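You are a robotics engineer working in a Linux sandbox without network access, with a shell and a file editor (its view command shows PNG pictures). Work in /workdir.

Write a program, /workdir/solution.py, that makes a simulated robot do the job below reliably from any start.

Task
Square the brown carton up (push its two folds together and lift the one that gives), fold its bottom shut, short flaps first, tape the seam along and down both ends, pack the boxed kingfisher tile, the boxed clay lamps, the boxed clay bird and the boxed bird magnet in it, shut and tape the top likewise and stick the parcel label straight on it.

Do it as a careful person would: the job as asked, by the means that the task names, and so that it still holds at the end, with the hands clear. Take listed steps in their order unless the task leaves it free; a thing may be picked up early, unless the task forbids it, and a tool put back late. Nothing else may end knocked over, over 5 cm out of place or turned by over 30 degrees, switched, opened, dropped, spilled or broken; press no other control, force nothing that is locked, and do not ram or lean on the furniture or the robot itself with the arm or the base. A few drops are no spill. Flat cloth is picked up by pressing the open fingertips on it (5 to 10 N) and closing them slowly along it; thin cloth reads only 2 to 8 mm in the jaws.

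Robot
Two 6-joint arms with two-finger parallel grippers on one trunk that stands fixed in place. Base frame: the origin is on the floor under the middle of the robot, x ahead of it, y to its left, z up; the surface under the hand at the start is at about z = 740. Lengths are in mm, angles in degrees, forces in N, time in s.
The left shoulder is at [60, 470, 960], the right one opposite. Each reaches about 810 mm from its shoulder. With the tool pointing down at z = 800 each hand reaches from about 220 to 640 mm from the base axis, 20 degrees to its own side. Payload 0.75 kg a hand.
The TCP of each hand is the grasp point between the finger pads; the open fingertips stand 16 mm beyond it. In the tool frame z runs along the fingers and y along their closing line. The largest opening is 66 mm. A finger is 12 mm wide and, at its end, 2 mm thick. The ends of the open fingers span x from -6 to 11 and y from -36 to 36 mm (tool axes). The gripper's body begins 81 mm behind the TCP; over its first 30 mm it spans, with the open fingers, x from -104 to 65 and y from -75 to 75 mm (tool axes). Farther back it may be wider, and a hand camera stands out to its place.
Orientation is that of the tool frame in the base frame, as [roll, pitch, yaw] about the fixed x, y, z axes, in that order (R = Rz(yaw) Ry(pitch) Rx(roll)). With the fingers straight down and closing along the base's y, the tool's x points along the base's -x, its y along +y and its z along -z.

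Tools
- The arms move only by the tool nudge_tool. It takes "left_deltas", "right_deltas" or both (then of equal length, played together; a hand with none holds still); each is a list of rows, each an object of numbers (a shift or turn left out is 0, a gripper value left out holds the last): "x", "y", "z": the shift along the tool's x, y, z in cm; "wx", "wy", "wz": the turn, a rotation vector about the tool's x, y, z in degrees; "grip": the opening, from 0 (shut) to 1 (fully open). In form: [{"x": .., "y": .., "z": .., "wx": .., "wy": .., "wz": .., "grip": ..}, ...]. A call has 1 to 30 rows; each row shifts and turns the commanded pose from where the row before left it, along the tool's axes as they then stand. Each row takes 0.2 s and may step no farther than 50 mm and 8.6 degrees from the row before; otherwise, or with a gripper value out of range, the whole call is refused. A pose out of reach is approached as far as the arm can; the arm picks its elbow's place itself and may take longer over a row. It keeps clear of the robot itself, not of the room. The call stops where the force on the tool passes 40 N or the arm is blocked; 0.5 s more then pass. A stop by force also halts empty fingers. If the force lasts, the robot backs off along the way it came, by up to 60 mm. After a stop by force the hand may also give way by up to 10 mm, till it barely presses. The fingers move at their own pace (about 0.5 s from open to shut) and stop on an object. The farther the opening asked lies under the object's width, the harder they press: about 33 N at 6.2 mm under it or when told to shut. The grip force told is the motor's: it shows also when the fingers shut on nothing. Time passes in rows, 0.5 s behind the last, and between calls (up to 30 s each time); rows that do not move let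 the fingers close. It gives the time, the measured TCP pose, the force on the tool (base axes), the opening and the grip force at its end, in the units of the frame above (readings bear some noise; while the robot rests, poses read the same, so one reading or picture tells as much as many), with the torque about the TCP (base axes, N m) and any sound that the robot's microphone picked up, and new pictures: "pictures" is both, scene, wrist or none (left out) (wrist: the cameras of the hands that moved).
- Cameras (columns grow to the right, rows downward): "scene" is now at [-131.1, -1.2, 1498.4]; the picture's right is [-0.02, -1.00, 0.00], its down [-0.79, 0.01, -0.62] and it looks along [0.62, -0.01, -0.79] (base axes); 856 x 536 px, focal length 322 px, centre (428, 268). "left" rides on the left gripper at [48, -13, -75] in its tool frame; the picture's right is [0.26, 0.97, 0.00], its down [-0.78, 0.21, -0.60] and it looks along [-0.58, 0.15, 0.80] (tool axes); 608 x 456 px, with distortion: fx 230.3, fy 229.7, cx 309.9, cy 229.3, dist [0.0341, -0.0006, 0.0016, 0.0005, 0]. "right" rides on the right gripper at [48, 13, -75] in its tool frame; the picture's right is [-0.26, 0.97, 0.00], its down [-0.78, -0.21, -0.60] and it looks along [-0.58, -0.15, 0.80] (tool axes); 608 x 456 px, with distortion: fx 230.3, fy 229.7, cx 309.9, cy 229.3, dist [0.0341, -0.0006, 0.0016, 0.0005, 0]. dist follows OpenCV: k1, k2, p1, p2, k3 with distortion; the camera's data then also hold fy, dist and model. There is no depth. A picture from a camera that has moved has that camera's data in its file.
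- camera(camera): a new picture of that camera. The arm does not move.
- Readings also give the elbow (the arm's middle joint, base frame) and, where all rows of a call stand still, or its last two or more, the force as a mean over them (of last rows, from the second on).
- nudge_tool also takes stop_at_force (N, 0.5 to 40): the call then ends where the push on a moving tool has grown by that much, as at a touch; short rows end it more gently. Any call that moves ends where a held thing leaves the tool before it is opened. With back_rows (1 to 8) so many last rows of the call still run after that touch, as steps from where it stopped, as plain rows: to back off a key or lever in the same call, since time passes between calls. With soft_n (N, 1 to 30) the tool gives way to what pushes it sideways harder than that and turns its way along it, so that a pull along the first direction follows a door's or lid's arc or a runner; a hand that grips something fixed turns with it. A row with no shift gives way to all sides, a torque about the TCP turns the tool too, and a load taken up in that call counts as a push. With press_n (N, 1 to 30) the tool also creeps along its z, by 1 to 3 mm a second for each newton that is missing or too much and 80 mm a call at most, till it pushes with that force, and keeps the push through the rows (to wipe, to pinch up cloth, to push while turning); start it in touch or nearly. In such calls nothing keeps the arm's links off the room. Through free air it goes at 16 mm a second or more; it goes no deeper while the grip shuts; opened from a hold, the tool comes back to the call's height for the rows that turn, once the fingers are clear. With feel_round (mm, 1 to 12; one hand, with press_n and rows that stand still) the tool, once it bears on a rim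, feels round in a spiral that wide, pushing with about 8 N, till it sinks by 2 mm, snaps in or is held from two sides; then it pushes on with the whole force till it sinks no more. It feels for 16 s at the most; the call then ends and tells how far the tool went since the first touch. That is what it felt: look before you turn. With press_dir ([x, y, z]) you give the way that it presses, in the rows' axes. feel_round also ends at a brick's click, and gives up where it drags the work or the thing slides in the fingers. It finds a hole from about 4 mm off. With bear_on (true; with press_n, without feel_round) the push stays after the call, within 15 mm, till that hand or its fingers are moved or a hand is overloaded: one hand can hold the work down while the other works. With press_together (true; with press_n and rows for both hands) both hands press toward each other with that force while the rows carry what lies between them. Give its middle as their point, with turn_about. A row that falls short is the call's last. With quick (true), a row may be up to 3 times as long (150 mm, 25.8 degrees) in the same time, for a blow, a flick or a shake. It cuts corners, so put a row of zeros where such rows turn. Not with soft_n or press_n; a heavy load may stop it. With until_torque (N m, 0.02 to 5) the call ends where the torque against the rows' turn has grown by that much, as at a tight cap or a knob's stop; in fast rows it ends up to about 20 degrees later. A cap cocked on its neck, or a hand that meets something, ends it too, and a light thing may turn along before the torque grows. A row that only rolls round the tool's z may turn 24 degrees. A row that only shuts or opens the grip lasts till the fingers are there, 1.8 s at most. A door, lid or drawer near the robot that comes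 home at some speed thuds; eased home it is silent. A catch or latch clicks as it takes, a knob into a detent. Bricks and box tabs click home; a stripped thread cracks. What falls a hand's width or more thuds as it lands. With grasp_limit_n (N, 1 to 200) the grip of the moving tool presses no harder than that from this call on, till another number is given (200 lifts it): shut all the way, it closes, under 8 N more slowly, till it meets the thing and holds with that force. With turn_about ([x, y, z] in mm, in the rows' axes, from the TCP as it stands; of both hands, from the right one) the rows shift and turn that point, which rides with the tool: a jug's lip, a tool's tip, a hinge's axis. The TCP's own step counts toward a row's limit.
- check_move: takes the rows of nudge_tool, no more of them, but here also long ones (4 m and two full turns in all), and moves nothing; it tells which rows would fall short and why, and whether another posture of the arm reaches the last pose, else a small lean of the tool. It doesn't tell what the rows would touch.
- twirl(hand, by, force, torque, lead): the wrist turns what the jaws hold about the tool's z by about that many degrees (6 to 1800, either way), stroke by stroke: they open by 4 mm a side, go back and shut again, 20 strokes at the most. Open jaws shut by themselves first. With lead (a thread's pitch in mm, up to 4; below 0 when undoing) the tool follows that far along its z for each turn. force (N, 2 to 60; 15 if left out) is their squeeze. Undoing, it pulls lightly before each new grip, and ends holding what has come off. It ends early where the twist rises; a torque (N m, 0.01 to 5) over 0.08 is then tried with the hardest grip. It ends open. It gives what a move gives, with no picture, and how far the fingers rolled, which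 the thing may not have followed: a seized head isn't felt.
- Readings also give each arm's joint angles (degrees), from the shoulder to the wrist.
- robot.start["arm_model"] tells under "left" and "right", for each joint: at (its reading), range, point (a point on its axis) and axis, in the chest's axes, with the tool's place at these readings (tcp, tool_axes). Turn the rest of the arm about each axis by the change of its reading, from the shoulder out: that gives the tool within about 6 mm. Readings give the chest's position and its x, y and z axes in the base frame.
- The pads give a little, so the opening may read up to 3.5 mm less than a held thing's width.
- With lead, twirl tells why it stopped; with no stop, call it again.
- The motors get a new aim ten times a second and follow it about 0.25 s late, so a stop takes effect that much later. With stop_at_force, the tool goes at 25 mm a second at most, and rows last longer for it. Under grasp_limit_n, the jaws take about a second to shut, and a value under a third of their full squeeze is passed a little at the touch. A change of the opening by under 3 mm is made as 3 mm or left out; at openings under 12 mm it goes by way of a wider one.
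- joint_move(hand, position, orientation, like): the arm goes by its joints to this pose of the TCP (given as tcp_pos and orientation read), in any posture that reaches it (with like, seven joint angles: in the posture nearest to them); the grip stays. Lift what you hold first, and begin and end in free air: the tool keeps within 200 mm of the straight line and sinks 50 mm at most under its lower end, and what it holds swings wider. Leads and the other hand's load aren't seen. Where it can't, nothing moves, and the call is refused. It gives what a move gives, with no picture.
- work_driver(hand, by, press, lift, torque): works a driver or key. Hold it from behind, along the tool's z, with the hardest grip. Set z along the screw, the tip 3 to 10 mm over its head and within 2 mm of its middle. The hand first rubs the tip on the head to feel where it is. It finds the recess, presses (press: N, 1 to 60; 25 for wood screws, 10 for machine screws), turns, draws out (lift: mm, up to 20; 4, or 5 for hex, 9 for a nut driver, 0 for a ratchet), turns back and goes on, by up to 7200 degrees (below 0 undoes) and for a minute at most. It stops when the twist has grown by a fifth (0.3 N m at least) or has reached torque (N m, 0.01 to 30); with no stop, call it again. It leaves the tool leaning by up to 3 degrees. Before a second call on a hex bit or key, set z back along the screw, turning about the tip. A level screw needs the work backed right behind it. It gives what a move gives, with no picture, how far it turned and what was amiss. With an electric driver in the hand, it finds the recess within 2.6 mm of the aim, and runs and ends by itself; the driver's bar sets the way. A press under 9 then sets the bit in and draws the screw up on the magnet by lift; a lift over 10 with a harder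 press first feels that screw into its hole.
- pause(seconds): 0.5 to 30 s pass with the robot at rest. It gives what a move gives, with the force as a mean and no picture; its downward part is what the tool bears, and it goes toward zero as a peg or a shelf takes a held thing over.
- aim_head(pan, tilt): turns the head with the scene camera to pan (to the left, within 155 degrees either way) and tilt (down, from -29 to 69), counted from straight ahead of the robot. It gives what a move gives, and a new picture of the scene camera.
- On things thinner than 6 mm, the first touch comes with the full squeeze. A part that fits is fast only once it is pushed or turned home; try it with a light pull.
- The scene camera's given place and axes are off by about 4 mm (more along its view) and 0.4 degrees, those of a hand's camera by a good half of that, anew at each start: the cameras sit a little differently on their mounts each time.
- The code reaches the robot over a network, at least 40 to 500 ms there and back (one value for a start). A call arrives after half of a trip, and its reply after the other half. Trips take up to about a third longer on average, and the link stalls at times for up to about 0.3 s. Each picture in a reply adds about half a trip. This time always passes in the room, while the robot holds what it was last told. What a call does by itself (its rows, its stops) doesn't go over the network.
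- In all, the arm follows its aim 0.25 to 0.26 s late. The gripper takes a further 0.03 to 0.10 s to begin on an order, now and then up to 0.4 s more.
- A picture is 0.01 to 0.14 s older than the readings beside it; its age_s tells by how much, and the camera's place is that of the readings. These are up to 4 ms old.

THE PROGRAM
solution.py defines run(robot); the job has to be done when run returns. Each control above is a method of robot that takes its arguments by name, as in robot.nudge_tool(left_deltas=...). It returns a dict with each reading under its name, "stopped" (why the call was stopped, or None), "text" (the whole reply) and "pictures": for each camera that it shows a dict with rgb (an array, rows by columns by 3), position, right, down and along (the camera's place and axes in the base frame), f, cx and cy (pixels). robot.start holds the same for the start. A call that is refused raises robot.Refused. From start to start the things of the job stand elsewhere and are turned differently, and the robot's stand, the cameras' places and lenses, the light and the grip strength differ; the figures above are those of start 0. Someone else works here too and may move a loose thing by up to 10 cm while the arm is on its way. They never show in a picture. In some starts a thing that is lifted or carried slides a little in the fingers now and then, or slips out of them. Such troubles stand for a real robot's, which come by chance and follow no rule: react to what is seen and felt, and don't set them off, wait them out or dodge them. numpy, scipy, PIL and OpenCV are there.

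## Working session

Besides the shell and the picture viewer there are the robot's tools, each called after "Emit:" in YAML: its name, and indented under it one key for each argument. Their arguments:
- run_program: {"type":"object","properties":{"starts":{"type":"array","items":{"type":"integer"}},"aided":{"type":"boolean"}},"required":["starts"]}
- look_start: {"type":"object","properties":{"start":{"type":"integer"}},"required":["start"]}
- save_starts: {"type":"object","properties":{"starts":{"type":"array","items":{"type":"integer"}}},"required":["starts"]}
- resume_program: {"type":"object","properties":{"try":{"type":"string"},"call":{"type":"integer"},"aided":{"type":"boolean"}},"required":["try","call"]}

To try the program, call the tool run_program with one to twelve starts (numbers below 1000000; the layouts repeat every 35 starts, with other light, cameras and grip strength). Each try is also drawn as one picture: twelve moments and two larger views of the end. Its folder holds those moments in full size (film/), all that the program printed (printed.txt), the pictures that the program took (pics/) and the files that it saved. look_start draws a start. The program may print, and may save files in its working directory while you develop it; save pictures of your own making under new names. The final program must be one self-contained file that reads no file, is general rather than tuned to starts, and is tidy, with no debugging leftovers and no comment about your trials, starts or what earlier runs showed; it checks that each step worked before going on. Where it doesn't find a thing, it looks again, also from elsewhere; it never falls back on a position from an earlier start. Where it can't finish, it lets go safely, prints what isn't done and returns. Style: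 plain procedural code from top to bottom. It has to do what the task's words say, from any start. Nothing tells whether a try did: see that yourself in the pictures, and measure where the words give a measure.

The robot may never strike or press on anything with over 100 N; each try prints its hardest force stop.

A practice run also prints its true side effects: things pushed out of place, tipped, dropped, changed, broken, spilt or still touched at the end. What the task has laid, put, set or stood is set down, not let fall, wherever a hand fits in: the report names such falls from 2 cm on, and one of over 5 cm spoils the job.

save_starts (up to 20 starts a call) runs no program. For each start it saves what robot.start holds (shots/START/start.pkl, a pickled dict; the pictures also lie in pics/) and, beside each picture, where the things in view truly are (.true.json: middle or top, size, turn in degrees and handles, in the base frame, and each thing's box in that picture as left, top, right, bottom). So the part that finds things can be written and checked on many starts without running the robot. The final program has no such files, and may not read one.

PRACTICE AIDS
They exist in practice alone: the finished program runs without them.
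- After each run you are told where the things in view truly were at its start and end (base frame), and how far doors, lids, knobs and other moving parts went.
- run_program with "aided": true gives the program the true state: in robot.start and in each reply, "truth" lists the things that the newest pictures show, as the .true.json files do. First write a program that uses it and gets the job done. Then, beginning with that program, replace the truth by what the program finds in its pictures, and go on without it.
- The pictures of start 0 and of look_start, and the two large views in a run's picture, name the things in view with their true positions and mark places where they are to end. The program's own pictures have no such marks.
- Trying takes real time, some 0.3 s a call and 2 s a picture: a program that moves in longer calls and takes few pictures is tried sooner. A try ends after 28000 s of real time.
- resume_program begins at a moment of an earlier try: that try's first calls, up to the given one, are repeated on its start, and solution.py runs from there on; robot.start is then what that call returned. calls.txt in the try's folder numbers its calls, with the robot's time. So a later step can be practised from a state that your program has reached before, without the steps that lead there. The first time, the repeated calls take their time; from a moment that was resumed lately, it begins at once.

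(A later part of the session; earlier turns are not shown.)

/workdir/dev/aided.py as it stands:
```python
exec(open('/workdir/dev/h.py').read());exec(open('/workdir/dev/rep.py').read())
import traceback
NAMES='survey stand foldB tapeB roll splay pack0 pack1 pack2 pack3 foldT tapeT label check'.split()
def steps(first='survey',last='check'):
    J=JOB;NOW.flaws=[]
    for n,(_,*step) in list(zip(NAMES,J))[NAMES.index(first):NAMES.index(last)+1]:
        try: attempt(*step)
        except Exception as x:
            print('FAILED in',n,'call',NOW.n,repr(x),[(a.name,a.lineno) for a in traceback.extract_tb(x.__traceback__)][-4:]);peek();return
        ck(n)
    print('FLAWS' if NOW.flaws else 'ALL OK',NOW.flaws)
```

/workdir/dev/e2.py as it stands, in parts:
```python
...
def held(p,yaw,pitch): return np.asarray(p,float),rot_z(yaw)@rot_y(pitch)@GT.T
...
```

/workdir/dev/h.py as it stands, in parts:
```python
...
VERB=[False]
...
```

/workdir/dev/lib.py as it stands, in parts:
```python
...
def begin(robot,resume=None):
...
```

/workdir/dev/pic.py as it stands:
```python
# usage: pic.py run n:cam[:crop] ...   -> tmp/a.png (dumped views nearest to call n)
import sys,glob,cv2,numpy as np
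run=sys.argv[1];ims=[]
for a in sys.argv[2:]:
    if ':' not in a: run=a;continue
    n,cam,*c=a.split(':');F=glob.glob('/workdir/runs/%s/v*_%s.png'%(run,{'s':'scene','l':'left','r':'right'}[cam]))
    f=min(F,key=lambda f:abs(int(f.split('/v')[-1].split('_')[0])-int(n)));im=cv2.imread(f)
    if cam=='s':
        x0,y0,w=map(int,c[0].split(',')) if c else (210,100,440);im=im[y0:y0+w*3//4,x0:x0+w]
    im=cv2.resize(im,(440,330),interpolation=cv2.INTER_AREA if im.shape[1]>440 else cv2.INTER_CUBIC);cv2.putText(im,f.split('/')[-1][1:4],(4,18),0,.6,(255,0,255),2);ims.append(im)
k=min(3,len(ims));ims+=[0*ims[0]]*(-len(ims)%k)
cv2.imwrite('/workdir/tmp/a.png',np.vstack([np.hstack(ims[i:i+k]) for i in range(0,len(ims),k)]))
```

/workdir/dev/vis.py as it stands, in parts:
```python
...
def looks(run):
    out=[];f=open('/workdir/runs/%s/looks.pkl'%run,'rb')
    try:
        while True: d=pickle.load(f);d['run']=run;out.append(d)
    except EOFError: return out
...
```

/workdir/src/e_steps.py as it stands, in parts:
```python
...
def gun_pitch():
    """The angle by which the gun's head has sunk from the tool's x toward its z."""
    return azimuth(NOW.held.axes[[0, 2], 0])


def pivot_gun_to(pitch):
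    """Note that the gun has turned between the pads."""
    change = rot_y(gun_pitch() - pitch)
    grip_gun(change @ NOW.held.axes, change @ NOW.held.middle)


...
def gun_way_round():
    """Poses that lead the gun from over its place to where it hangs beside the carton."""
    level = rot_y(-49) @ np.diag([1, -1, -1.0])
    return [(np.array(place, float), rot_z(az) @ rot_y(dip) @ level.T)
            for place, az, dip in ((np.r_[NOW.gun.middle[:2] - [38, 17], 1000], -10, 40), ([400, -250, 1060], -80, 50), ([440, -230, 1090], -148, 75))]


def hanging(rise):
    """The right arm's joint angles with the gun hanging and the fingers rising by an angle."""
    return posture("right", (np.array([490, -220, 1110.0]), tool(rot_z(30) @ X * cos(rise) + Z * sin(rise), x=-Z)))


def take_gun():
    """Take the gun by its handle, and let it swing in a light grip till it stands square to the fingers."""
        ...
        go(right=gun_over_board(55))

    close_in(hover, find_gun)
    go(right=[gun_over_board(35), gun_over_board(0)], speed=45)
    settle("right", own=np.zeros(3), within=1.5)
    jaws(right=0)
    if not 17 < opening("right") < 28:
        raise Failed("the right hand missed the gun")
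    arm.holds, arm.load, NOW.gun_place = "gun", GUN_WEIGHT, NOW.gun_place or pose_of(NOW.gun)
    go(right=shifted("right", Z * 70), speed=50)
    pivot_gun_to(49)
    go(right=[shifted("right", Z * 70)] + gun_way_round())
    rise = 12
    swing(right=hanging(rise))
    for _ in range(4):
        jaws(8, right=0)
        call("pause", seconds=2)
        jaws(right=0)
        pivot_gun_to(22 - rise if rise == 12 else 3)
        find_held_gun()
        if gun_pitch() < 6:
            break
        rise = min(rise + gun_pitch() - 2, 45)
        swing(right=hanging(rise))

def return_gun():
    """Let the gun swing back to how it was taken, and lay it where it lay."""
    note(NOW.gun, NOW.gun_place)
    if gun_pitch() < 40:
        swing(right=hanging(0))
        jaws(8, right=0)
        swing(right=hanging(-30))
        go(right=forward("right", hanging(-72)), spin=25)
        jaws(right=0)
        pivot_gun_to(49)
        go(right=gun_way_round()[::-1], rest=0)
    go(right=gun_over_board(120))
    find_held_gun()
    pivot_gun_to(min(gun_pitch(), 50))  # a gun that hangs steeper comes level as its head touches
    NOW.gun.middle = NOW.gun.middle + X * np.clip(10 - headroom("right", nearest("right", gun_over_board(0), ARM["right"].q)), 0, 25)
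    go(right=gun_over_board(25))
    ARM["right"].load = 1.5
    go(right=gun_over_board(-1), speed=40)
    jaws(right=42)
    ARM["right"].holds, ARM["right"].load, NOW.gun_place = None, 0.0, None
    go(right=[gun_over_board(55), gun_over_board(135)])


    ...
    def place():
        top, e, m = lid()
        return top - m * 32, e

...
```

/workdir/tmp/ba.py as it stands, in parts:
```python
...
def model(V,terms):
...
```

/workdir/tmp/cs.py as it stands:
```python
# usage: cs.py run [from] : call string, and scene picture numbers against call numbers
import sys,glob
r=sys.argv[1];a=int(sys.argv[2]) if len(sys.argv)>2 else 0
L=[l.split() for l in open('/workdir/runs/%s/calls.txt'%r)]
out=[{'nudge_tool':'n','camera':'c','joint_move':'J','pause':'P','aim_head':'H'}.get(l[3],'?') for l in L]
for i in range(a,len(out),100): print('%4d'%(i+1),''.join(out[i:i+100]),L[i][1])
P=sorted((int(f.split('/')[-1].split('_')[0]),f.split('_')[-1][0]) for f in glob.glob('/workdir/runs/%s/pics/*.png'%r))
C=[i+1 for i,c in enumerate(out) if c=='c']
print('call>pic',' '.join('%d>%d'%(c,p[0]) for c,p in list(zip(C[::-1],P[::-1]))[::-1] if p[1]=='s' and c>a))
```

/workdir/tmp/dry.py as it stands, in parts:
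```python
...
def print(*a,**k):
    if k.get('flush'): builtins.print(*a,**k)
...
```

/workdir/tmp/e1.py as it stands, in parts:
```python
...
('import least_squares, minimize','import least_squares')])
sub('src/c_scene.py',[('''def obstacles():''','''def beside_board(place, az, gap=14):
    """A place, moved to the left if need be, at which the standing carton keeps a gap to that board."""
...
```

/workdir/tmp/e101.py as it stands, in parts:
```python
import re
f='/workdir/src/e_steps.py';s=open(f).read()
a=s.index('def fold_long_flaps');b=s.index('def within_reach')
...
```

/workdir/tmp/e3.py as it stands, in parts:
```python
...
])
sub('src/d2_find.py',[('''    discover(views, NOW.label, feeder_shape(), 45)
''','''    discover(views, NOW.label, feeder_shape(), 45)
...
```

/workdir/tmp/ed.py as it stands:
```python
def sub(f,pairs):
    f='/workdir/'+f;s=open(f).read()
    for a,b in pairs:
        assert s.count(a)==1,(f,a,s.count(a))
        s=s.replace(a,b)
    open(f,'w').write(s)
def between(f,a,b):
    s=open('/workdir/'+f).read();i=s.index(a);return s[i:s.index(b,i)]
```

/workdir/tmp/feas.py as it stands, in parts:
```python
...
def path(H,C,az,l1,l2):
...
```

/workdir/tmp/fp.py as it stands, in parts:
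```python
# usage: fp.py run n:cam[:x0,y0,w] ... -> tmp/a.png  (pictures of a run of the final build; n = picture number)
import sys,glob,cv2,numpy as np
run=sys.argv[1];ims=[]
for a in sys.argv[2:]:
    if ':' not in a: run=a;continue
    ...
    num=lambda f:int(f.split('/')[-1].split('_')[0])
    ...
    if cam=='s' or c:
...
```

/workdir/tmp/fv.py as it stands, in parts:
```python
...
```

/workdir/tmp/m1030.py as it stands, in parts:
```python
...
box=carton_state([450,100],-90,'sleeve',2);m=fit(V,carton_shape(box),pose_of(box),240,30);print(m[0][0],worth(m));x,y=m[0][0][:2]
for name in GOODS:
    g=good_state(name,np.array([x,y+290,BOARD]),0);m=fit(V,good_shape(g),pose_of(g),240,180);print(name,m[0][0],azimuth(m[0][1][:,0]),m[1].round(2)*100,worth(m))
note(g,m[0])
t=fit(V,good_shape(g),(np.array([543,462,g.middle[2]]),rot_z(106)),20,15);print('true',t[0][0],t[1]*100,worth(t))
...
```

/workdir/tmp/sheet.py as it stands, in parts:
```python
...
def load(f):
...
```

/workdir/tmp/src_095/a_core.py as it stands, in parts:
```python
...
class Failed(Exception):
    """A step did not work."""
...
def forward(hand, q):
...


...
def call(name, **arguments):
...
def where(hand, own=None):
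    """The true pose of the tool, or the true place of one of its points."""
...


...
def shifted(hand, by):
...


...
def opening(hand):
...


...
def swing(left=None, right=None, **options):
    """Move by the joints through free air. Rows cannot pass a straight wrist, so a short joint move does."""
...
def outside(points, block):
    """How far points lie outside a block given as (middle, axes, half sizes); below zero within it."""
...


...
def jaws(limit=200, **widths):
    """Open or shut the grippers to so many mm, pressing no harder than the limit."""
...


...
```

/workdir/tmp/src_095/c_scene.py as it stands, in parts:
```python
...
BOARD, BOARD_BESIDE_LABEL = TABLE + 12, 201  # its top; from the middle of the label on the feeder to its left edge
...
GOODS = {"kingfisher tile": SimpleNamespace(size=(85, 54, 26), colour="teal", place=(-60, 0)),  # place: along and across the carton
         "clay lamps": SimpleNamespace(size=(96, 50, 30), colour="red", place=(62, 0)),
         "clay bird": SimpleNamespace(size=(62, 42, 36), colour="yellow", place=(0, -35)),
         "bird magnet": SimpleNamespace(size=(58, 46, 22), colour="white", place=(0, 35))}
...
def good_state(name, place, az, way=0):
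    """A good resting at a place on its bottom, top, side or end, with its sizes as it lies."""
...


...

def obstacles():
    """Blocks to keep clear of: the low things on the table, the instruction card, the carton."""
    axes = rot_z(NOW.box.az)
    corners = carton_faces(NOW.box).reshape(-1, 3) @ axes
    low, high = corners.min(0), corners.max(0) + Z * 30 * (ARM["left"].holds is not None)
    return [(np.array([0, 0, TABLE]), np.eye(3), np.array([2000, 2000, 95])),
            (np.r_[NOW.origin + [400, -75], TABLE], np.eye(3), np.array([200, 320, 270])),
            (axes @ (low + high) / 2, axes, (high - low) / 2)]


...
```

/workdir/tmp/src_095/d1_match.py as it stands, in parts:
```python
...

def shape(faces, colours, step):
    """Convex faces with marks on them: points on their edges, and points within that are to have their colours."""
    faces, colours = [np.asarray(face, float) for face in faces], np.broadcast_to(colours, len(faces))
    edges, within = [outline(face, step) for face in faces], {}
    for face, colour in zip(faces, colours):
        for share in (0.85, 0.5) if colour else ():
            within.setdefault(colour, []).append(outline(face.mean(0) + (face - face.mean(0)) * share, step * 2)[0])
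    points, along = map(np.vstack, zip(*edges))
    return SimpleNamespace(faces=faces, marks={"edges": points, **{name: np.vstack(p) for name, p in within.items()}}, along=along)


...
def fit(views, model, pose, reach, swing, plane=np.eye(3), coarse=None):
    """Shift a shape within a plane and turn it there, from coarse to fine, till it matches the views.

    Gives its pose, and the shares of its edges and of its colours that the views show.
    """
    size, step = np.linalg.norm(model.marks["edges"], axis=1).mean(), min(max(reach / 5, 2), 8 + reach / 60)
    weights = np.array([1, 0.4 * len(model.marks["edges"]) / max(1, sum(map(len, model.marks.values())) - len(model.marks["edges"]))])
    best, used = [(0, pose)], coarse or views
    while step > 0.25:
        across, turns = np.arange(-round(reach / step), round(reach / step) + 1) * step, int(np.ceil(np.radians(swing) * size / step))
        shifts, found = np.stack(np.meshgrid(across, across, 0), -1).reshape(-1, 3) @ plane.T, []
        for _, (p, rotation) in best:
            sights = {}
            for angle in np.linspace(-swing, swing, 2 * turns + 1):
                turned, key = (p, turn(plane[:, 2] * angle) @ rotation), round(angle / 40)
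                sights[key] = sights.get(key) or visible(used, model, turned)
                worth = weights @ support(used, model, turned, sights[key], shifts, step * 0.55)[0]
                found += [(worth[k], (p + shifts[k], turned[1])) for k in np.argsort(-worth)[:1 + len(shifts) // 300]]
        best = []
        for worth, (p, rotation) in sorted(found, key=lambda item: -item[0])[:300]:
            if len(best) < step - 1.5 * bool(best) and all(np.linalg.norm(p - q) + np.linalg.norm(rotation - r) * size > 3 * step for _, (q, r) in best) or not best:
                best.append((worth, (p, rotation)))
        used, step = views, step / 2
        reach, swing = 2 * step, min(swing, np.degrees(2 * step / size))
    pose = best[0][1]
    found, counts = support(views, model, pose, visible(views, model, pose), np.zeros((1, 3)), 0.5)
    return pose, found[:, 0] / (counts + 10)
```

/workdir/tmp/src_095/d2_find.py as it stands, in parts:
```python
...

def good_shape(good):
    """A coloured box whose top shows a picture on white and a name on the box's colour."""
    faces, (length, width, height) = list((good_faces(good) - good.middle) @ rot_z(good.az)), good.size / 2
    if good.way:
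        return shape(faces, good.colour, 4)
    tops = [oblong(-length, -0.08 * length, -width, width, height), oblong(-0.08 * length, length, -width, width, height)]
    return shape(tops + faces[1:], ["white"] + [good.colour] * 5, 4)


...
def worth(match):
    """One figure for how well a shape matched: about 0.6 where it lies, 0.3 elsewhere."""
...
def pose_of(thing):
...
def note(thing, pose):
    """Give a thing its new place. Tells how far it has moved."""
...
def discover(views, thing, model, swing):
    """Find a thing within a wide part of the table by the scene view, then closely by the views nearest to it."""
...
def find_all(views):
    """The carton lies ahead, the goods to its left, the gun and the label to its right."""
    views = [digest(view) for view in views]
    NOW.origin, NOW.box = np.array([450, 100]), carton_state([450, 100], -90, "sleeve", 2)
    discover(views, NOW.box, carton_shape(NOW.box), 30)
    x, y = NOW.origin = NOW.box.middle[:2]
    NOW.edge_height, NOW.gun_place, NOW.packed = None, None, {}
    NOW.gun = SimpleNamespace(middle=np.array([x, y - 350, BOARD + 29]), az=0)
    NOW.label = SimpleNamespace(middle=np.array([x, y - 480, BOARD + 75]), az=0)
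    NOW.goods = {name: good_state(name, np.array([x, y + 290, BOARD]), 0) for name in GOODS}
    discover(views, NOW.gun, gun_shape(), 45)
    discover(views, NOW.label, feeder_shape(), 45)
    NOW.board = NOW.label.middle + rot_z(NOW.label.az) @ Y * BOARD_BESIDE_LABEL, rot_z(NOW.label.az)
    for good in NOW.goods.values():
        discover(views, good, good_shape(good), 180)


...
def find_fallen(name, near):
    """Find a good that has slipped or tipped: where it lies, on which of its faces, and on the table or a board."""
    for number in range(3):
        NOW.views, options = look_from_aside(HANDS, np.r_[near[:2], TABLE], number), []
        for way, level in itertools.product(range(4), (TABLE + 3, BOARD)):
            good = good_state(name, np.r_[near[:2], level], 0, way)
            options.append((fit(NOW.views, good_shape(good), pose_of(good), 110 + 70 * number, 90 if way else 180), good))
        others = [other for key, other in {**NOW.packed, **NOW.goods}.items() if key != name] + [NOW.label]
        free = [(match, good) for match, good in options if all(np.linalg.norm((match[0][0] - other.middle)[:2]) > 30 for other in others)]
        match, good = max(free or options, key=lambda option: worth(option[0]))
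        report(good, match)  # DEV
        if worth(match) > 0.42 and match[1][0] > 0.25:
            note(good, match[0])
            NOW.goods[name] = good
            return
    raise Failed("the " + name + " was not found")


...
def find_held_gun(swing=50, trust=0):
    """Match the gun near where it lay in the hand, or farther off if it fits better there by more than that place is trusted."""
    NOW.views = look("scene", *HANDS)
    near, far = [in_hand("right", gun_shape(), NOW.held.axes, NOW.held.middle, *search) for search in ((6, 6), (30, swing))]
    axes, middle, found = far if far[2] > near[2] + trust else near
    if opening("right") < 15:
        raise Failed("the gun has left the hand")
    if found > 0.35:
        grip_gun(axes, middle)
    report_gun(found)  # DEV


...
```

Emit:
resume_program:
  try: "095_start1047"
  call: 526
  aided: true

```text
start 1047: the program ran to its end; ended at 1108 s after 19 calls; force stops 0; side effects: none; picture: runs/102_start1047/film.png
truly, at the start (base frame, mm): brown carton middle [454.0, 88.0, 742.0], turned -97.0 degrees; boxed kingfisher tile middle [595.0, 258.0, 765.0], turned -110.0 degrees; brown carton inside top [410.0, 94.0, 818.0], turned -97.0 degrees; boxed clay lamps middle [595.0, 420.0, 767.0], turned -29.0 degrees; boxed clay bird middle [480.0, 435.0, 770.0], turned -140.0 degrees; boxed bird magnet middle [345.0, 452.0, 763.0], turned -25.0 degrees; parcel label middle [486.0, -397.0, 827.0], turned -86.0 degrees; brown carton back bottom flap middle [348.0, -50.0, 751.0], turned to 0.0 degrees (shut 90.0, open 0.0); brown carton back wall middle [436.0, -60.0, 751.0], turned to 178.0 degrees (shut 90.0, open 0.0); brown carton front bottom flap middle [366.0, 99.0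, 742.0], turned to 0.0 degrees (shut 90.0, open 0.0); brown carton back top flap middle [524.0, -71.0, 751.0], turned to 0.0 degrees (shut 90.0, open 0.0); brown carton left bottom flap middle [373.0, 129.0, 748.0], turned to 0.0 degrees (shut 90.0, open 0.0); brown carton left wall middle [458.0, 118.0, 748.0], turned to 2.0 degrees (shut 90.0, open 0.0); order ware board middle [476.0, 389.0, 746.0], turned -98.0 degrees; blue tape gun middle [472.0, -265.0, 781.0], turned 4.0 degrees; brown carton front top flap middle [542.0, 78.0, 742.0], turned to 0.0 degrees (shut 90.0, open 0.0)
truly, at the end (base frame, mm): brown carton middle [464.0, 9.0, 792.0], turned -90.0 degrees; boxed kingfisher tile middle [388.0, 72.0, 760.0], turned 179.0 degrees; boxed clay lamps middle [387.0, -56.0, 762.0], turned -179.0 degrees; parcel label middle [486.0, -397.0, 827.0], turned -86.0 degrees; brown carton left top flap middle [389.0, 75.0, 840.0], turned to 88.9 degrees (shut 90.0, open 0.0); brown carton right top flap middle [386.0, -62.0, 840.0], turned to 88.4 degrees (shut 90.0, open 0.0); blue tape gun middle [475.0, -265.0, 781.0], turned 3.0 degrees; brown carton left wall middle [388.0, 113.0, 792.0], turned to 88.0 degrees (shut 90.0, open 0.0); brown carton right wall middle [387.0, -100.0, 792.0], turned to 88.0 degrees (shut 90.0, open 0.0); label feeder middle [512.0, -395.0, 789.0], turned -86.0 degrees; brown carton back top flap middle [339.0, 4.0, 869.0], turned to 46.8 degrees (shut 90.0, open 0.0); packing ware board middle [477.0, -331.0, 746.0], turned -86.0 degrees; order ware board middle [475.0, 389.0, 746.0], turned -98.0 degrees; brown carton front top flap middle [435.0, 9.0, 868.0], turned to 49.3 degrees (shut 90.0, open 0.0); brown carton left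 bottom flap middle [389.0, 75.0, 745.0], turned to 89.7 degrees (shut 90.0, open 0.0); brown carton back wall middle [311.0, 5.0, 792.0], turned to 92.0 degrees (shut 90.0, open 0.0)
truly, parts that move: brown carton back bottom flap turns from 90 (shut) to 0 (open) degrees: 0 at the start, 0 to 90 on the way, 90 at the end; brown carton back wall turns from 90 (shut) to 0 (open) degrees: 178 at the start, 92 to 178 on the way, 92 at the end; brown carton front bottom flap turns from 90 (shut) to 0 (open) degrees: 0 at the start, 0 to 0 on the way, 0 at the end; brown carton back top flap turns from 90 (shut) to 0 (open) degrees: 0 at the start, 0 to 90.3 on the way, 46.8 at the end; brown carton left bottom flap turns from 90 (shut) to 0 (open) degrees: 0 at the start, 0 to 89.7 on the way, 89.7 at the end; brown carton left wall turns from 90 (shut) to 0 (open) degrees: 2 at the start, 2 to 88 on the way, 88 at the end; brown carton front top flap turns from 90 (shut) to 0 (open) degrees: 0 at the start, 0 to 90.3 on the way, 49.3 at the end; brown carton left top flap turns from 90 (shut) to 0 (open) degrees: 89.5 at the start, 88.9 to 90.1 on the way, 88.9 at the end
 41 l tip [444.9  20.5 948.8] miss [ 0.9 -0.3  1.1] F [-3.8  3.3 -0.1] g 0.0 | r tip [300.   25.6 947.1] miss [-0.7 -1.7 -0.7] F [-2.5 -4.1 -0.6] g 0.0
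 45 l tip [445.4  17.7 948.6] miss [ 1.2 -0.5  0.9] F [-4.6  4.9  0. ] g 0.0 | r tip [300.2  25.9 947.1] miss [-0.7 -0.4 -0.6] F [ 3.9  5.2 -0.1] g 0.0
 46 l tip [442.8  17.8 887.5] miss [-1.3 -0.4 -0.3] F [ 0.6 -0.3  1.7] g 0.0 | r tip [301.3  24.5 905.1] miss [ 0.4 -1.7 -2.4] F [0.7 0.5 1.7] g 0.0
 47 l tip [425.1  18.4 854. ] miss [ 4.8 -0.2  9.6] F [1.9 3.5 9.8] g 0.0 | r tip [358.7  29.8 855.4] miss [-4.6  4.5 11. ] F [-6.7 -5.8  9.6] g 0.0
 49 l tip [467.6  17.4 946.5] miss [-0.9 -0.5 -1.2] F [-5.7  3.6 -0.6] g 0.0 | r tip [315.4  25.7 945.8] miss [ 0.3 -0.3 -1.9] F [ 2.   2.4 -1.6] g 0.0
 50 l tip [ 332.1  289.7 1077.4] miss [ 1.6 -1.8 -0.5] F [ 3.6 -0.8  0.8] g 66.1 | r tip [ 329.5 -286.1 1077.2] miss [-1.1  1.5 -0.7] F [3.5 1.1 1.2] g 65.8
foldT:53 ALL OK []
 40 find_carton upright sh90 w 0.58 (0.39) at [391   4] -90 moved [37  4] 3 carton err [ 4.2 -4.6] -0.0 tilt 90
 40    flaps [86.  86.  43.5 10.5] bT=12 fT=44 lB=90 lT=89 lW=88 rT=87
 44 find_carton upright sh90 w 0.50 (0.32) at [391   1] -91 moved [ 0 -2] -1 carton err [ 4.2 -7.1] -0.8 tilt 90
 53 find_carton upright sh90 w 0.68 (0.46) at [390   4] -90 moved [0 2] 1 carton err [ 3.7 -4.6] 0.2 tilt 90
 53    flaps [86.  86.  48.  43.5] bT=47 fT=49 lB=90 lT=89 lW=88 rT=88
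 53 == CK foldT t 1106.1
```

```bash
cd /workdir && cat tmp/sheet.py && python tmp/sheet.py tmp/s1.png 095_start1025 095_start1026 095_start1027 095_start1028; python - <<'E'
import glob,pickle
n=[]
for f in sorted(glob.glob('/workdir/runs/*/looks.pkl')):
    d=pickle.load(open(f,'rb'))
    if d['kind']=='survey': n.append(f.split('/')[3])
print(len(n),sorted({int(x.split('start')[1]) for x in n}))
E
```

```text
# usage: sheet.py out run...  : per run packed carton, final top, left end, right end
import sys,glob,json,cv2,numpy as np,re
def load(f):
    d=json.load(open(f[:-3]+'json'));return cv2.imread(f),d
def virt(f,p,half,size=250,gain=True):
    im,d=load(f);eye=np.array(d['position']);A=np.column_stack([d['right'],d['down'],d['along']])
    z=np.array(p,float)-eye;dist=np.linalg.norm(z);z/=dist;x=np.cross(z,[0,0,1.]);x/=np.linalg.norm(x);y=np.cross(z,x)
    u,v=np.meshgrid(*[np.linspace(-1,1,size)*half/dist]*2);L=(z+u[...,None]*x+v[...,None]*y)@A
    a,b=L[...,0]/L[...,2],L[...,1]/L[...,2];k=d.get('dist',[0]*5);r=a*a+b*b;g=1+k[0]*r+k[1]*r*r
    o=cv2.remap(im,(a*g*d['f']+d['cx']).astype('f4'),(b*g*d.get('fy',d['f'])+d['cy']).astype('f4'),cv2.INTER_CUBIC)
    return (255*(o/255.)**0.7).astype('u1') if gain else o
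rows=[]
for run in sys.argv[2:]:
    F=lambda c:sorted(glob.glob('/workdir/runs/%s/pics/*_%s.png'%(run,c)),key=lambda f:int(f.split('/')[-1].split('_')[0]))
    S=F('scene');best=None
    def count(f):
        h=cv2.cvtColor(virt(f,[360,10,770],95,120,False),cv2.COLOR_BGR2HSV).astype(int);H,s,v=h[...,0]*2,h[...,1],h[...,2]
        return min(((H>155)&(H<195)&(s>45)).sum(),(((H<15)|(H>345))&(s>90)&(v>60)).sum(),((H>46)&(H<62)&(s>150)).sum()*2)
    good=[f for f in S[len(S)//3:] if count(f)>25];packed=good[-1] if good else S[-1]
    # the last look at the goods: first picture of the last group that shows three colours
    tiles=[virt(good[-2] if len(good)>1 else packed,[360,15,790],150),virt(S[-1],[358,20,830],150),virt(F('left')[-1],[358,125,800],135),virt(F('right')[-1],[358,-90,800],135)]
    cv2.putText(tiles[0],run.split('start')[1],(4,20),0,.7,(255,0,255),2);rows.append(np.hstack(tiles))
cv2.imwrite(sys.argv[1],np.vstack(rows))
82 [1, 4, 7, 10, 12, 13, 26, 30, 39, 45, 47, 48, 61, 65, 70, 72, 75, 80, 82, 87, 89, 91, 94, 96, 100, 102, 103, 107, 110, 115, 117, 121, 126, 128, 131, 140, 144, 145, 152, 153, 161, 164, 166, 170]
```

View /workdir/tmp/s1.png

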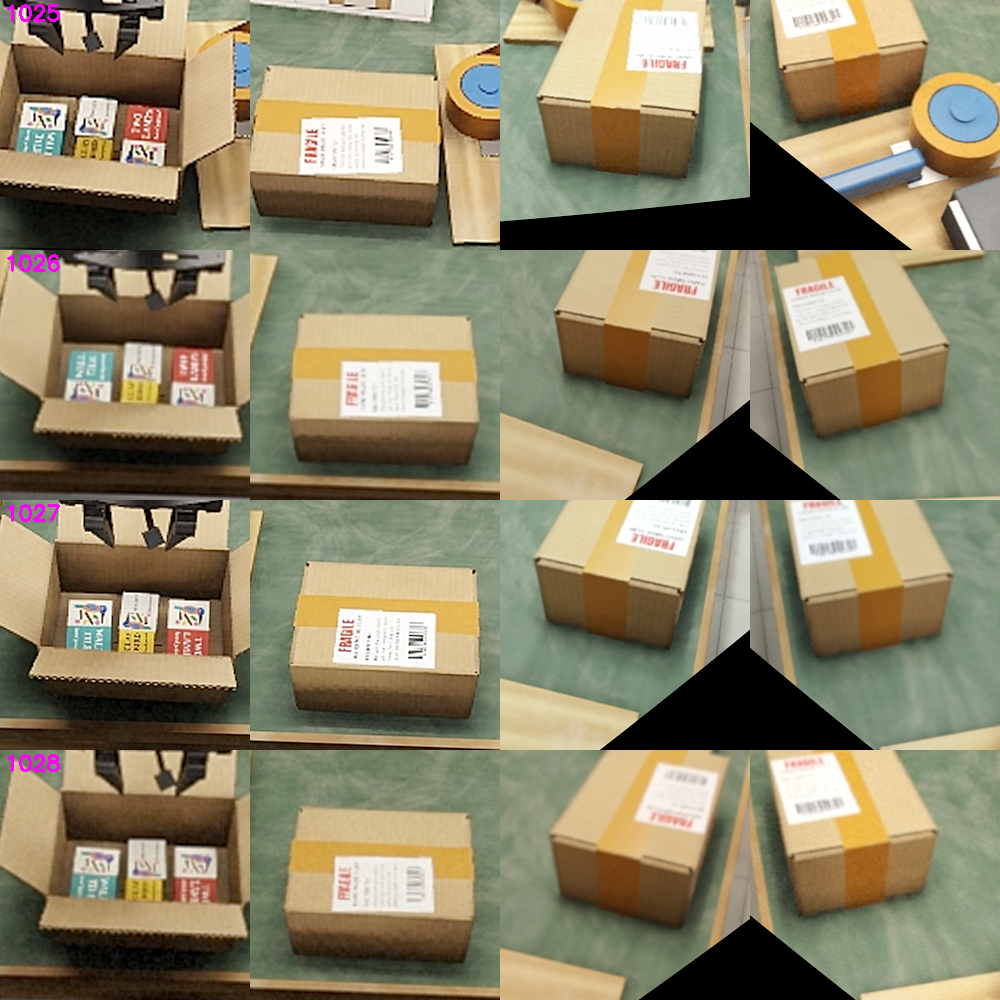

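```bash
cd /workdir && cd tmp && cat > e103.py <<'E'
from ed import *
sub('src/d1_match.py',[
('''def shape(faces, colours, step):
    """Convex faces with marks on them: points on their edges, and points within that are to have their colours."""''',
'''def shape(faces, colours, step, barred=()):
    """Convex faces with marks on them: points on their edges, and points within that are to have their colours.

    The shape is not looked for within the barred blocks.
    """'''),
('''    return SimpleNamespace(faces=faces, marks={"edges": points, **{name: np.vstack(p) for name, p in within.items()}}, along=along)''',
'''    marks = {"edges": points, **{name: np.vstack(p) for name, p in within.items()}}
    return SimpleNamespace(faces=faces, marks=marks, along=along, barred=barred)'''),
('''step * 0.55)[0]
''','''step * 0.55)[0]
                for block in model.barred:
                    worth[outside(p + shifts, block) < 0] = -np.inf
'''),
('''def good_shape(good):
    """A coloured box whose top shows a picture on white and a name on the box's colour."""
''','''def good_shape(good):
    """A coloured box whose top shows a picture on white and a name on the box's colour.

    The other goods and the instruction card show such pictures too, so their places are barred.
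    """
    others = [other for other in {**NOW.packed, **NOW.goods}.values() if other.colour != good.colour]
    barred = [card_block()] + [(*pose_of(other), other.size / 2) for other in others]
'''),
('return shape(faces, good.colour, 4)','return shape(faces, good.colour, 4, barred)'),
('[good.colour] * 5, 4)','[good.colour] * 5, 4, barred)'),
])
sub('src/c_scene.py',[
('''def obstacles():''','''def card_block():
    """A block that holds the instruction card, wherever it stands behind the carton's first place."""
    return np.r_[NOW.origin + [400, -75], TABLE], np.eye(3), np.array([200, 320, 270])


def obstacles():'''),
('''np.array([2000, 2000, 95])),
            (np.r_[NOW.origin + [400, -75], TABLE], np.eye(3), np.array([200, 320, 270])),
            (axes''','''np.array([2000, 2000, 95])), card_block(), (axes'''),
])
sub('src/d2_find.py',[
('''NOW.edge_height, NOW.gun_place, NOW.packed = None, None, {}''','''NOW.edge_height, NOW.gun_place, NOW.goods, NOW.packed = None, None, {}, {}'''),
('''    NOW.goods = {name: good_state(name, np.array([x, y + 290, BOARD]), 0) for name in GOODS}
''',''),
('''    for good in NOW.goods.values():
        discover(''','''    for name in GOODS:
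        good = NOW.goods[name] = good_state(name, np.array([x, y + 290, BOARD]), 0)
        discover('''),
('''        others = [other for key, other in {**NOW.packed, **NOW.goods}.items() if key != name] + [NOW.label]
        free = [(match, good) for match, good in options if all(np.linalg.norm((match[0][0] - other.middle)[:2]) > 30 for other in others)]
''','''        free = [(match, good) for match, good in options if np.linalg.norm((match[0][0] - NOW.label.middle)[:2]) > 30]
'''),
])
E
python e103.py && cd .. && cat > tmp/fa.py <<'E'
# offline find_all on the dumped surveys of dev runs
import glob,sys
exec(open('/workdir/dev/h.py').read())
from multiprocessing import Pool
def log(*a):pass
def one(f):
    global report,refind
    d=pickle.load(open(f,'rb'));V=d['views'];T=d['truth'];W=[]
    for v in V: v.rgb=cv2.imread(os.path.dirname(f)+'/'+v.rgb)[:,:,::-1].copy()
    report=lambda t,m:W.append(m)
    refind=lambda *a:None
    find_all(V);s=''
    for (n,g),m in zip(NOW.goods.items(),W[3:]):
        t=T.get('boxed '+n);e=np.linalg.norm((m[0][0]-t['centre'])[:2]) if t else -1
        if e>9 or worth(m)<0.47 or m[1][0]<0.33: s+=' %s e%.0f w%.2f(%.2f)'%(n,e,worth(m),m[1][0])
    return f.split('/')[3]+s if s else ''
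F={}
for f in sorted(glob.glob('/workdir/runs/*/looks.pkl')):
    d=pickle.load(open(f,'rb'))
    if d['kind']=='survey' and hasattr(d['views'][0],'arms'): F[f.split('start')[1]]=f
print(len(F))
with Pool(4) as p: print('\n'.join(x for x in p.map(one,F.values()) if x))
E
nproc; time OMP_NUM_THREADS=1 OPENBLAS_NUM_THREADS=1 python tmp/fa.py
```

```text
2Traceback (most recent call last):
  File "/workdir/tmp/e103.py", line 2, in <module>
    sub('src/d1_match.py',[
    ~~~^^^^^^^^^^^^^^^^^^^^
    ('''def shape(faces, colours, step):
    ^^^^^^^^^^^^^^^^^^^^^^^^^^^^^^^^^^^^
    ...<25 lines>...
    ('[good.colour] * 5, 4)','[good.colour] * 5, 4, barred)'),
    ^^^^^^^^^^^^^^^^^^^^^^^^^^^^^^^^^^^^^^^^^^^^^^^^^^^^^^^^^^
    ])
    ^^
  File "/workdir/tmp/ed.py", line 4, in sub
    assert s.count(a)==1,(f,a,s.count(a))
           ^^^^^^^^^^^^^
AssertionError: ('/workdir/src/d1_match.py', 'def good_shape(good):\n    """A coloured box whose top shows a picture on white and a name on the box\'s colour."""\n', 0)
python3.13: can't open file '/workdir/tmp/tmp/fa.py': [Errno 2] No such file or directory

real	0m0.013s
user	0m0.013s
sys	0m0.000s
```

```bash
cd /workdir/tmp && python - <<'E'
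s=open('e103.py').read()
s=s.replace("""('''def good_shape(good):
    \"\"\"A coloured box whose top shows a picture on white and a name on the box's colour.\"\"\"""","""])
sub('src/d2_find.py',[('''def good_shape(good):
    \"\"\"A coloured box whose top shows a picture on white and a name on the box's colour.\"\"\"""")
open('e103.py','w').write(s)
E
python e103.py; cd /workdir; cat > tmp/fa.py <<'E'
# offline find_all on the dumped surveys of dev runs
import glob,sys
exec(open('/workdir/dev/h.py').read())
from multiprocessing import Pool
def log(*a):pass
def one(f):
    global report,refind
    cv2.setNumThreads(1)
    d=pickle.load(open(f,'rb'));V=d['views'];T=d['truth'];W=[]
    for v in V: v.rgb=cv2.imread(os.path.dirname(f)+'/'+v.rgb)[:,:,::-1].copy()
    report=lambda t,m:W.append(m)
    refind=lambda *a:None
    find_all(V);s=''
    for (n,g),m in zip(NOW.goods.items(),W[3:]):
        t=T.get('boxed '+n);e=np.linalg.norm((m[0][0]-t['centre'])[:2]) if t else -1
        if e>9 or worth(m)<0.47 or m[1][0]<0.33: s+=' %s e%.0f w%.2f(%.2f)'%(n,e,worth(m),m[1][0])
    return f.split('/')[3]+s if s else ''
F={}
for f in sorted(glob.glob('/workdir/runs/*/looks.pkl')):
    d=pickle.load(open(f,'rb'))
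    if d['kind']=='survey' and hasattr(d['views'][0],'arms'): F[f.split('start')[1]]=f
print(len(F))
with Pool(2) as p: print('\n'.join(x for x in p.map(one,F.values()) if x))
E
time OMP_NUM_THREADS=1 OPENBLAS_NUM_THREADS=1 python tmp/fa.py
```

```text
44
072_start12 clay lamps e10 w0.71(0.52) clay bird e327 w0.30(0.16) bird magnet e9 w0.41(0.32)
073_start47 clay bird e348 w0.29(0.12)
081_start75 clay bird e223 w0.26(0.09)
074_start82 clay lamps e9 w0.70(0.51)
074_start91 kingfisher tile e13 w0.74(0.58) clay lamps e11 w0.84(0.62) clay bird e11 w0.67(0.55) bird magnet e12 w0.63(0.49)
081_start117 clay lamps e12 w0.68(0.49) clay bird e353 w0.33(0.14) bird magnet e11 w0.43(0.30)
085_start126 kingfisher tile e12 w0.84(0.67) clay lamps e10 w0.87(0.66) clay bird e11 w0.69(0.59) bird magnet e11 w0.66(0.53)
087_start152 clay lamps e11 w0.68(0.49) clay bird e326 w0.33(0.15) bird magnet e10 w0.43(0.31)
087_start161 kingfisher tile e13 w0.80(0.62) clay lamps e11 w0.84(0.63) clay bird e11 w0.69(0.57) bird magnet e11 w0.64(0.50)
real	3m21.179s
user	5m17.515s
sys	0m46.760s
```

```bash
cd /workdir && sed -i "s/^for name in GOODS:/NOW.origin=np.array([x,y]);NOW.goods={};NOW.packed={}\nfor name in GOODS:/; s/    g=good_state(name,\(.*\),worth(m))$/    g=NOW.goods[name]=good_state(name,\1,worth(m));note(g,m[0])/" tmp/m1030.py && python tmp/m1030.py | sed -n 2,5p; cat > solution.py <<'E'
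exec(open('/workdir/dev/aided.py').read())
def gun(tag):
    for c in ('scene','right'):
        r=call('camera',camera=c);cv2.imwrite('v%03d_0_%s.png'%(NOW.n,c),r['pictures'][c]['rgb'][:,:,::-1])
    T=NOW.T['blue tape gun'];p,R=where('right')
    print(tag,NOW.n,NOW.read['time'],'centre',R.T@(np.array(T['centre'])-p),'handle',R.T@(np.array(T['handles'][0])-p),'g',opening('right'),NOW.read['right_finger_force'],T['n'])
def run(robot):
    begin(robot);VERB[0]=True;gun('before')
    call('nudge_tool',grasp_limit_n=8,right_deltas=[{'grip':0.0},{}]);print(NOW.read['time'],opening('right'),NOW.read['text'][:300]);gun('light')
    for k in range(3): call('pause',seconds=0.5);gun('pause')
    jaws(right=0);gun('hard')
E
```

```text
kingfisher tile [347.2 339.8 765. ] -18.445335004619132 [60. 49.] 0.7186270857578513
clay lamps [558.8 280.5 767. ] 1.4617306503220862 [57. 66.] 0.7382666514652882
clay bird [358.9 496.1 770. ] -11.830679203208414 [57. 39.] 0.6639988425861811
bird magnet [538.1 460.9 763. ] 106.16233306388361 [43. 48.] 0.5497580621707383
```

Emit:
resume_program:
  try: "095_start1024"
  call: 523
  aided: true

```text
start 1024: the program ran to its end; ended at 869 s after 17 calls; force stops 0; side effects: sh carton back top is still touched; sh carton front top is still touched; picture: runs/103_start1024/film.png
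truly, at the start (base frame, mm): brown carton middle [420.0, 110.0, 742.0], turned -90.0 degrees; boxed kingfisher tile middle [267.0, 318.0, 765.0], turned 59.0 degrees; brown carton inside top [375.0, 110.0, 818.0], turned -90.0 degrees; boxed clay lamps middle [367.0, 330.0, 767.0], turned 96.0 degrees; boxed clay bird middle [391.0, 446.0, 770.0], turned -4.0 degrees; boxed bird magnet middle [548.0, 424.0, 763.0], turned 48.0 degrees; parcel label middle [400.0, -380.0, 827.0], turned -105.0 degrees; brown carton back bottom flap middle [331.0, -40.0, 751.0], turned to 0.0 degrees (shut 90.0, open 0.0); brown carton back wall middle [420.0, -40.0, 751.0], turned to 178.0 degrees (shut 90.0, open 0.0); brown carton front bottom flap middle [331.0, 110.0, 742.0], turned to 0.0 degrees (shut 90.0, open 0.0); brown carton left bottom flap middle [335.0, 140.0, 748.0], turned to 0.0 degrees (shut 90.0, open 0.0); brown carton left wall middle [420.0, 140.0, 748.0], turned to 2.0 degrees (shut 90.0, open 0.0); brown carton back top flap middle [509.0, -40.0, 751.0], turned to 0.0 degrees (shut 90.0, open 0.0); brown carton front top flap middle [509.0, 110.0, 742.0], turned to 0.0 degrees (shut 90.0, open 0.0); brown carton left top flap middle [505.0, 140.0, 748.0], turned to 0.0 degrees (shut 90.0, open 0.0); blue tape gun middle [427.0, -250.0, 781.0], turned -15.0 degrees
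truly, at the end (base frame, mm): brown carton middle [443.0, 34.0, 792.0], turned -42.0 degrees; boxed kingfisher tile middle [346.0, 20.0, 760.0], turned 49.0 degrees; brown carton inside top [393.0, -23.0, 748.0], turned -42.0 degrees; boxed clay lamps middle [438.0, -64.0, 762.0], turned -131.0 degrees; boxed clay bird middle [368.0, -48.0, 761.0], turned 50.0 degrees; boxed bird magnet middle [412.0, -1.0, 754.0], turned -131.0 degrees; parcel label middle [400.0, -380.0, 827.0], turned -105.0 degrees; brown carton left top flap middle [341.0, 22.0, 839.0], turned to 89.6 degrees (shut 90.0, open 0.0); brown carton back top flap middle [367.0, -53.0, 844.0], turned to 88.3 degrees (shut 90.0, open 0.0); brown carton front top flap middle [418.0, 6.0, 844.0], turned to 88.5 degrees (shut 90.0, open 0.0); brown carton left wall middle [313.0, 47.0, 792.0], turned to 89.7 degrees (shut 90.0, open 0.0); brown carton left bottom flap middle [341.0, 22.0, 745.0], turned to 89.7 degrees (shut 90.0, open 0.0); brown carton back wall middle [342.0, -81.0, 792.0], turned to 90.3 degrees (shut 90.0, open 0.0); brown carton front bottom flap middle [418.0, 6.0, 742.0], turned to 90.0 degrees (shut 90.0, open 0.0); brown carton back bottom flap middle [367.0, -53.0, 742.0], turned to 90.0 degrees (shut 90.0, open 0.0); packing ware board middle [411.0, -315.0, 746.0], turned -105.0 degrees
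truly, parts that move: brown carton back bottom flap turns from 90 (shut) to 0 (open) degrees: 0 at the start, -2.2 to 90.3 on the way, 90 at the end; brown carton back wall turns from 90 (shut) to 0 (open) degrees: 178 at the start, 45 to 178 on the way, 90.3 at the end; brown carton front bottom flap turns from 90 (shut) to 0 (open) degrees: 0 at the start, -0.4 to 90.3 on the way, 90 at the end; brown carton left bottom flap turns from 90 (shut) to 0 (open) degrees: 0 at the start, 0 to 147.1 on the way, 89.7 at the end; brown carton left wall turns from 90 (shut) to 0 (open) degrees: 2 at the start, 2 to 135 on the way, 89.7 at the end; brown carton back top flap turns from 90 (shut) to 0 (open) degrees: 0 at the start, -99.8 to 90.3 on the way, 88.3 at the end; brown carton front top flap turns from 90 (shut) to 0 (open) degrees: 0 at the start, -98 to 90.3 on the way, 88.5 at the end; brown carton left top flap turns from 90 (shut) to 0 (open) degrees: 0 at the start, -74.9 to 146.9 on the way, 89.6 at the end
before 2 861.7 centre [20.7 -2.1 48.2] handle [-49.4  15.  -13.6] g 21.8 25.2 2
  3 STOPPED stopped in row 2 (right hand): the held thing left the tool; the commanded pose is now the measured one
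863.5 3.1 time: 863.5
left_tcp_pos: [338.9, 8.9, 866.3]
left_orientation: [-178.8, 37.3, 139.0]
left_contact_force: [-0.9, 3.3, 5.6]
left_mean force: [-2.84, 3.78, 23.39]
left_moment: [-0.07, -0.06, 0.01]
left_grip_width: 64.7
left_finger_force: 0.0
left_joint angles: [63.3, 25.6, 0.0, 101.2, -35.5, 21.3, 51.
light 5 863.5 centre [21.  -2.5 48.2] handle [-49.6  14.3 -13.1] g 3.1 0.0 2
pause 8 864.8 centre [20.6 -2.3 48.2] handle [-49.9  14.3 -13.2] g 0.0 19.5 2
pause 11 866.1 centre [20.6 -2.3 48.1] handle [-49.9  14.3 -13.3] g 0.0 18.7 2
pause 14 867.4 centre [20.7 -2.3 48.1] handle [-49.8  14.3 -13.3] g 0.0 18.6 2
hard 17 868.6 centre [20.7 -2.3 48. ] handle [-49.9  14.4 -13.4] g 0.0 19.0 2
```

```bash
cd /workdir; grep -m3 -n "held gun.*pitch 4" runs/087_start145/log.txt; python dev/pic.py 103_start1024 1:s:520,60,260 2:r 087_start145 $(grep -m1 "held gun.*pitch 4" runs/087_start145/log.txt | awk '{print $1}'):r; cp tmp/a.png tmp/b.png; python tmp/cs.py 095_start1024 160 | tail -1 | cut -c1-80; python tmp/fp.py 095_start1024 178:r 541:r 540:s:460,200,160; python -c "
import cv2,numpy as np
cv2.imwrite('/workdir/tmp/a.png',np.vstack([cv2.imread('/workdir/tmp/b.png'),cv2.imread('/workdir/tmp/a.png')]))"
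```

```text
43:217 held gun w 0.68 pitch 48.1 true 48.5 grip [-47.3 -18.  -10.4] g 21.8
117:548 held gun w 0.63 pitch 48.1 true 48.2 grip [-48.7 -18.  -11.3] g 21.8
call>pic 169>192 184>208 188>212 201>226 210>235 216>241 242>269 249>276 254>281
```

View /workdir/tmp/a.png

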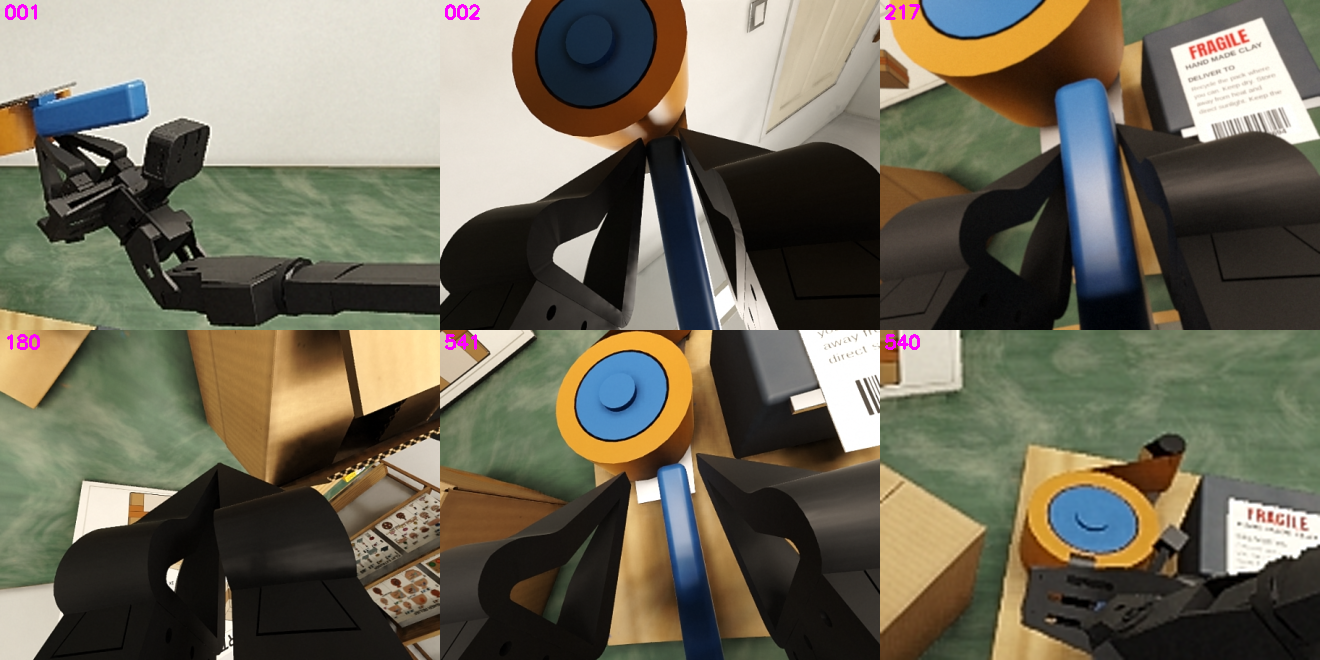

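```bash
cd /workdir/tmp && cat > e104.py <<'E'
from ed import *
sub('src/e_steps.py',[
('''def pivot_gun_to(pitch):''','''def gun_depth():
    """How far the fingertips reach beyond the middle of the gun's handle."""
    return (NOW.held.middle - TIP) @ NOW.held.axes[:, 2]


def check_gun_depth():
    find_held_gun()
    if gun_depth() < 8:
        raise Failed("the gun is held by the fingertips only")


def pivot_gun_to(pitch):'''),
('''    pivot_gun_to(49)
    go(right=[shifted("right", Z * 70)] + gun_way_round())
    rise = 12
    swing(right=hanging(rise))
''','''    pivot_gun_to(49)
    check_gun_depth()
    go(right=[shifted("right", Z * 70)] + gun_way_round())
    NOW.gun_hangs, rise = True, 12
    swing(right=hanging(rise))
    check_gun_depth()
'''),
('''    """Let the gun swing back to how it was taken, and lay it where it lay."""
    note(NOW.gun, NOW.gun_place)
    if gun_pitch() < 40:
        swing(right=hanging(0))
        jaws(8, right=0)
        swing(right=hanging(-30))
        go(right=forward("right", hanging(-72)), spin=25)
        jaws(right=0)
        pivot_gun_to(49)
        go(right=gun_way_round()[::-1], rest=0)
''','''    """Let the gun swing back to how it was taken, if a light grip will keep it, and lay it where it lay."""
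    note(NOW.gun, NOW.gun_place)
    if NOW.gun_hangs:
        swing(right=hanging(0))
        find_held_gun()
        eased = gun_depth() > 2
        jaws(8 if eased else 200, right=0)
        swing(right=hanging(-30))
        go(right=forward("right", hanging(-72)), spin=25)
        jaws(right=0)
        pivot_gun_to(49 if eased else gun_pitch() + 20)
        go(right=gun_way_round()[::-1], rest=0)
        NOW.gun_hangs = False
'''),
('''    arm.holds, arm.load, NOW.gun_place = "gun", GUN_WEIGHT, NOW.gun_place or pose_of(NOW.gun)
''','''    arm.holds, arm.load = "gun", GUN_WEIGHT
    NOW.gun_hangs, NOW.gun_place = False, NOW.gun_place or pose_of(NOW.gun)
'''),
])
sub('src/d2_find.py',[('((6, 6), (30, swing))','((6, 6), (36, swing))')])
E
python e104.py; cd /workdir; cat > solution.py <<'E'
exec(open('/workdir/dev/aided.py').read())
def run(robot):
    begin(robot);steps('survey','survey')
    take_gun();return_gun();print(open('log.txt').read())
E
```

```text
(no output)
```

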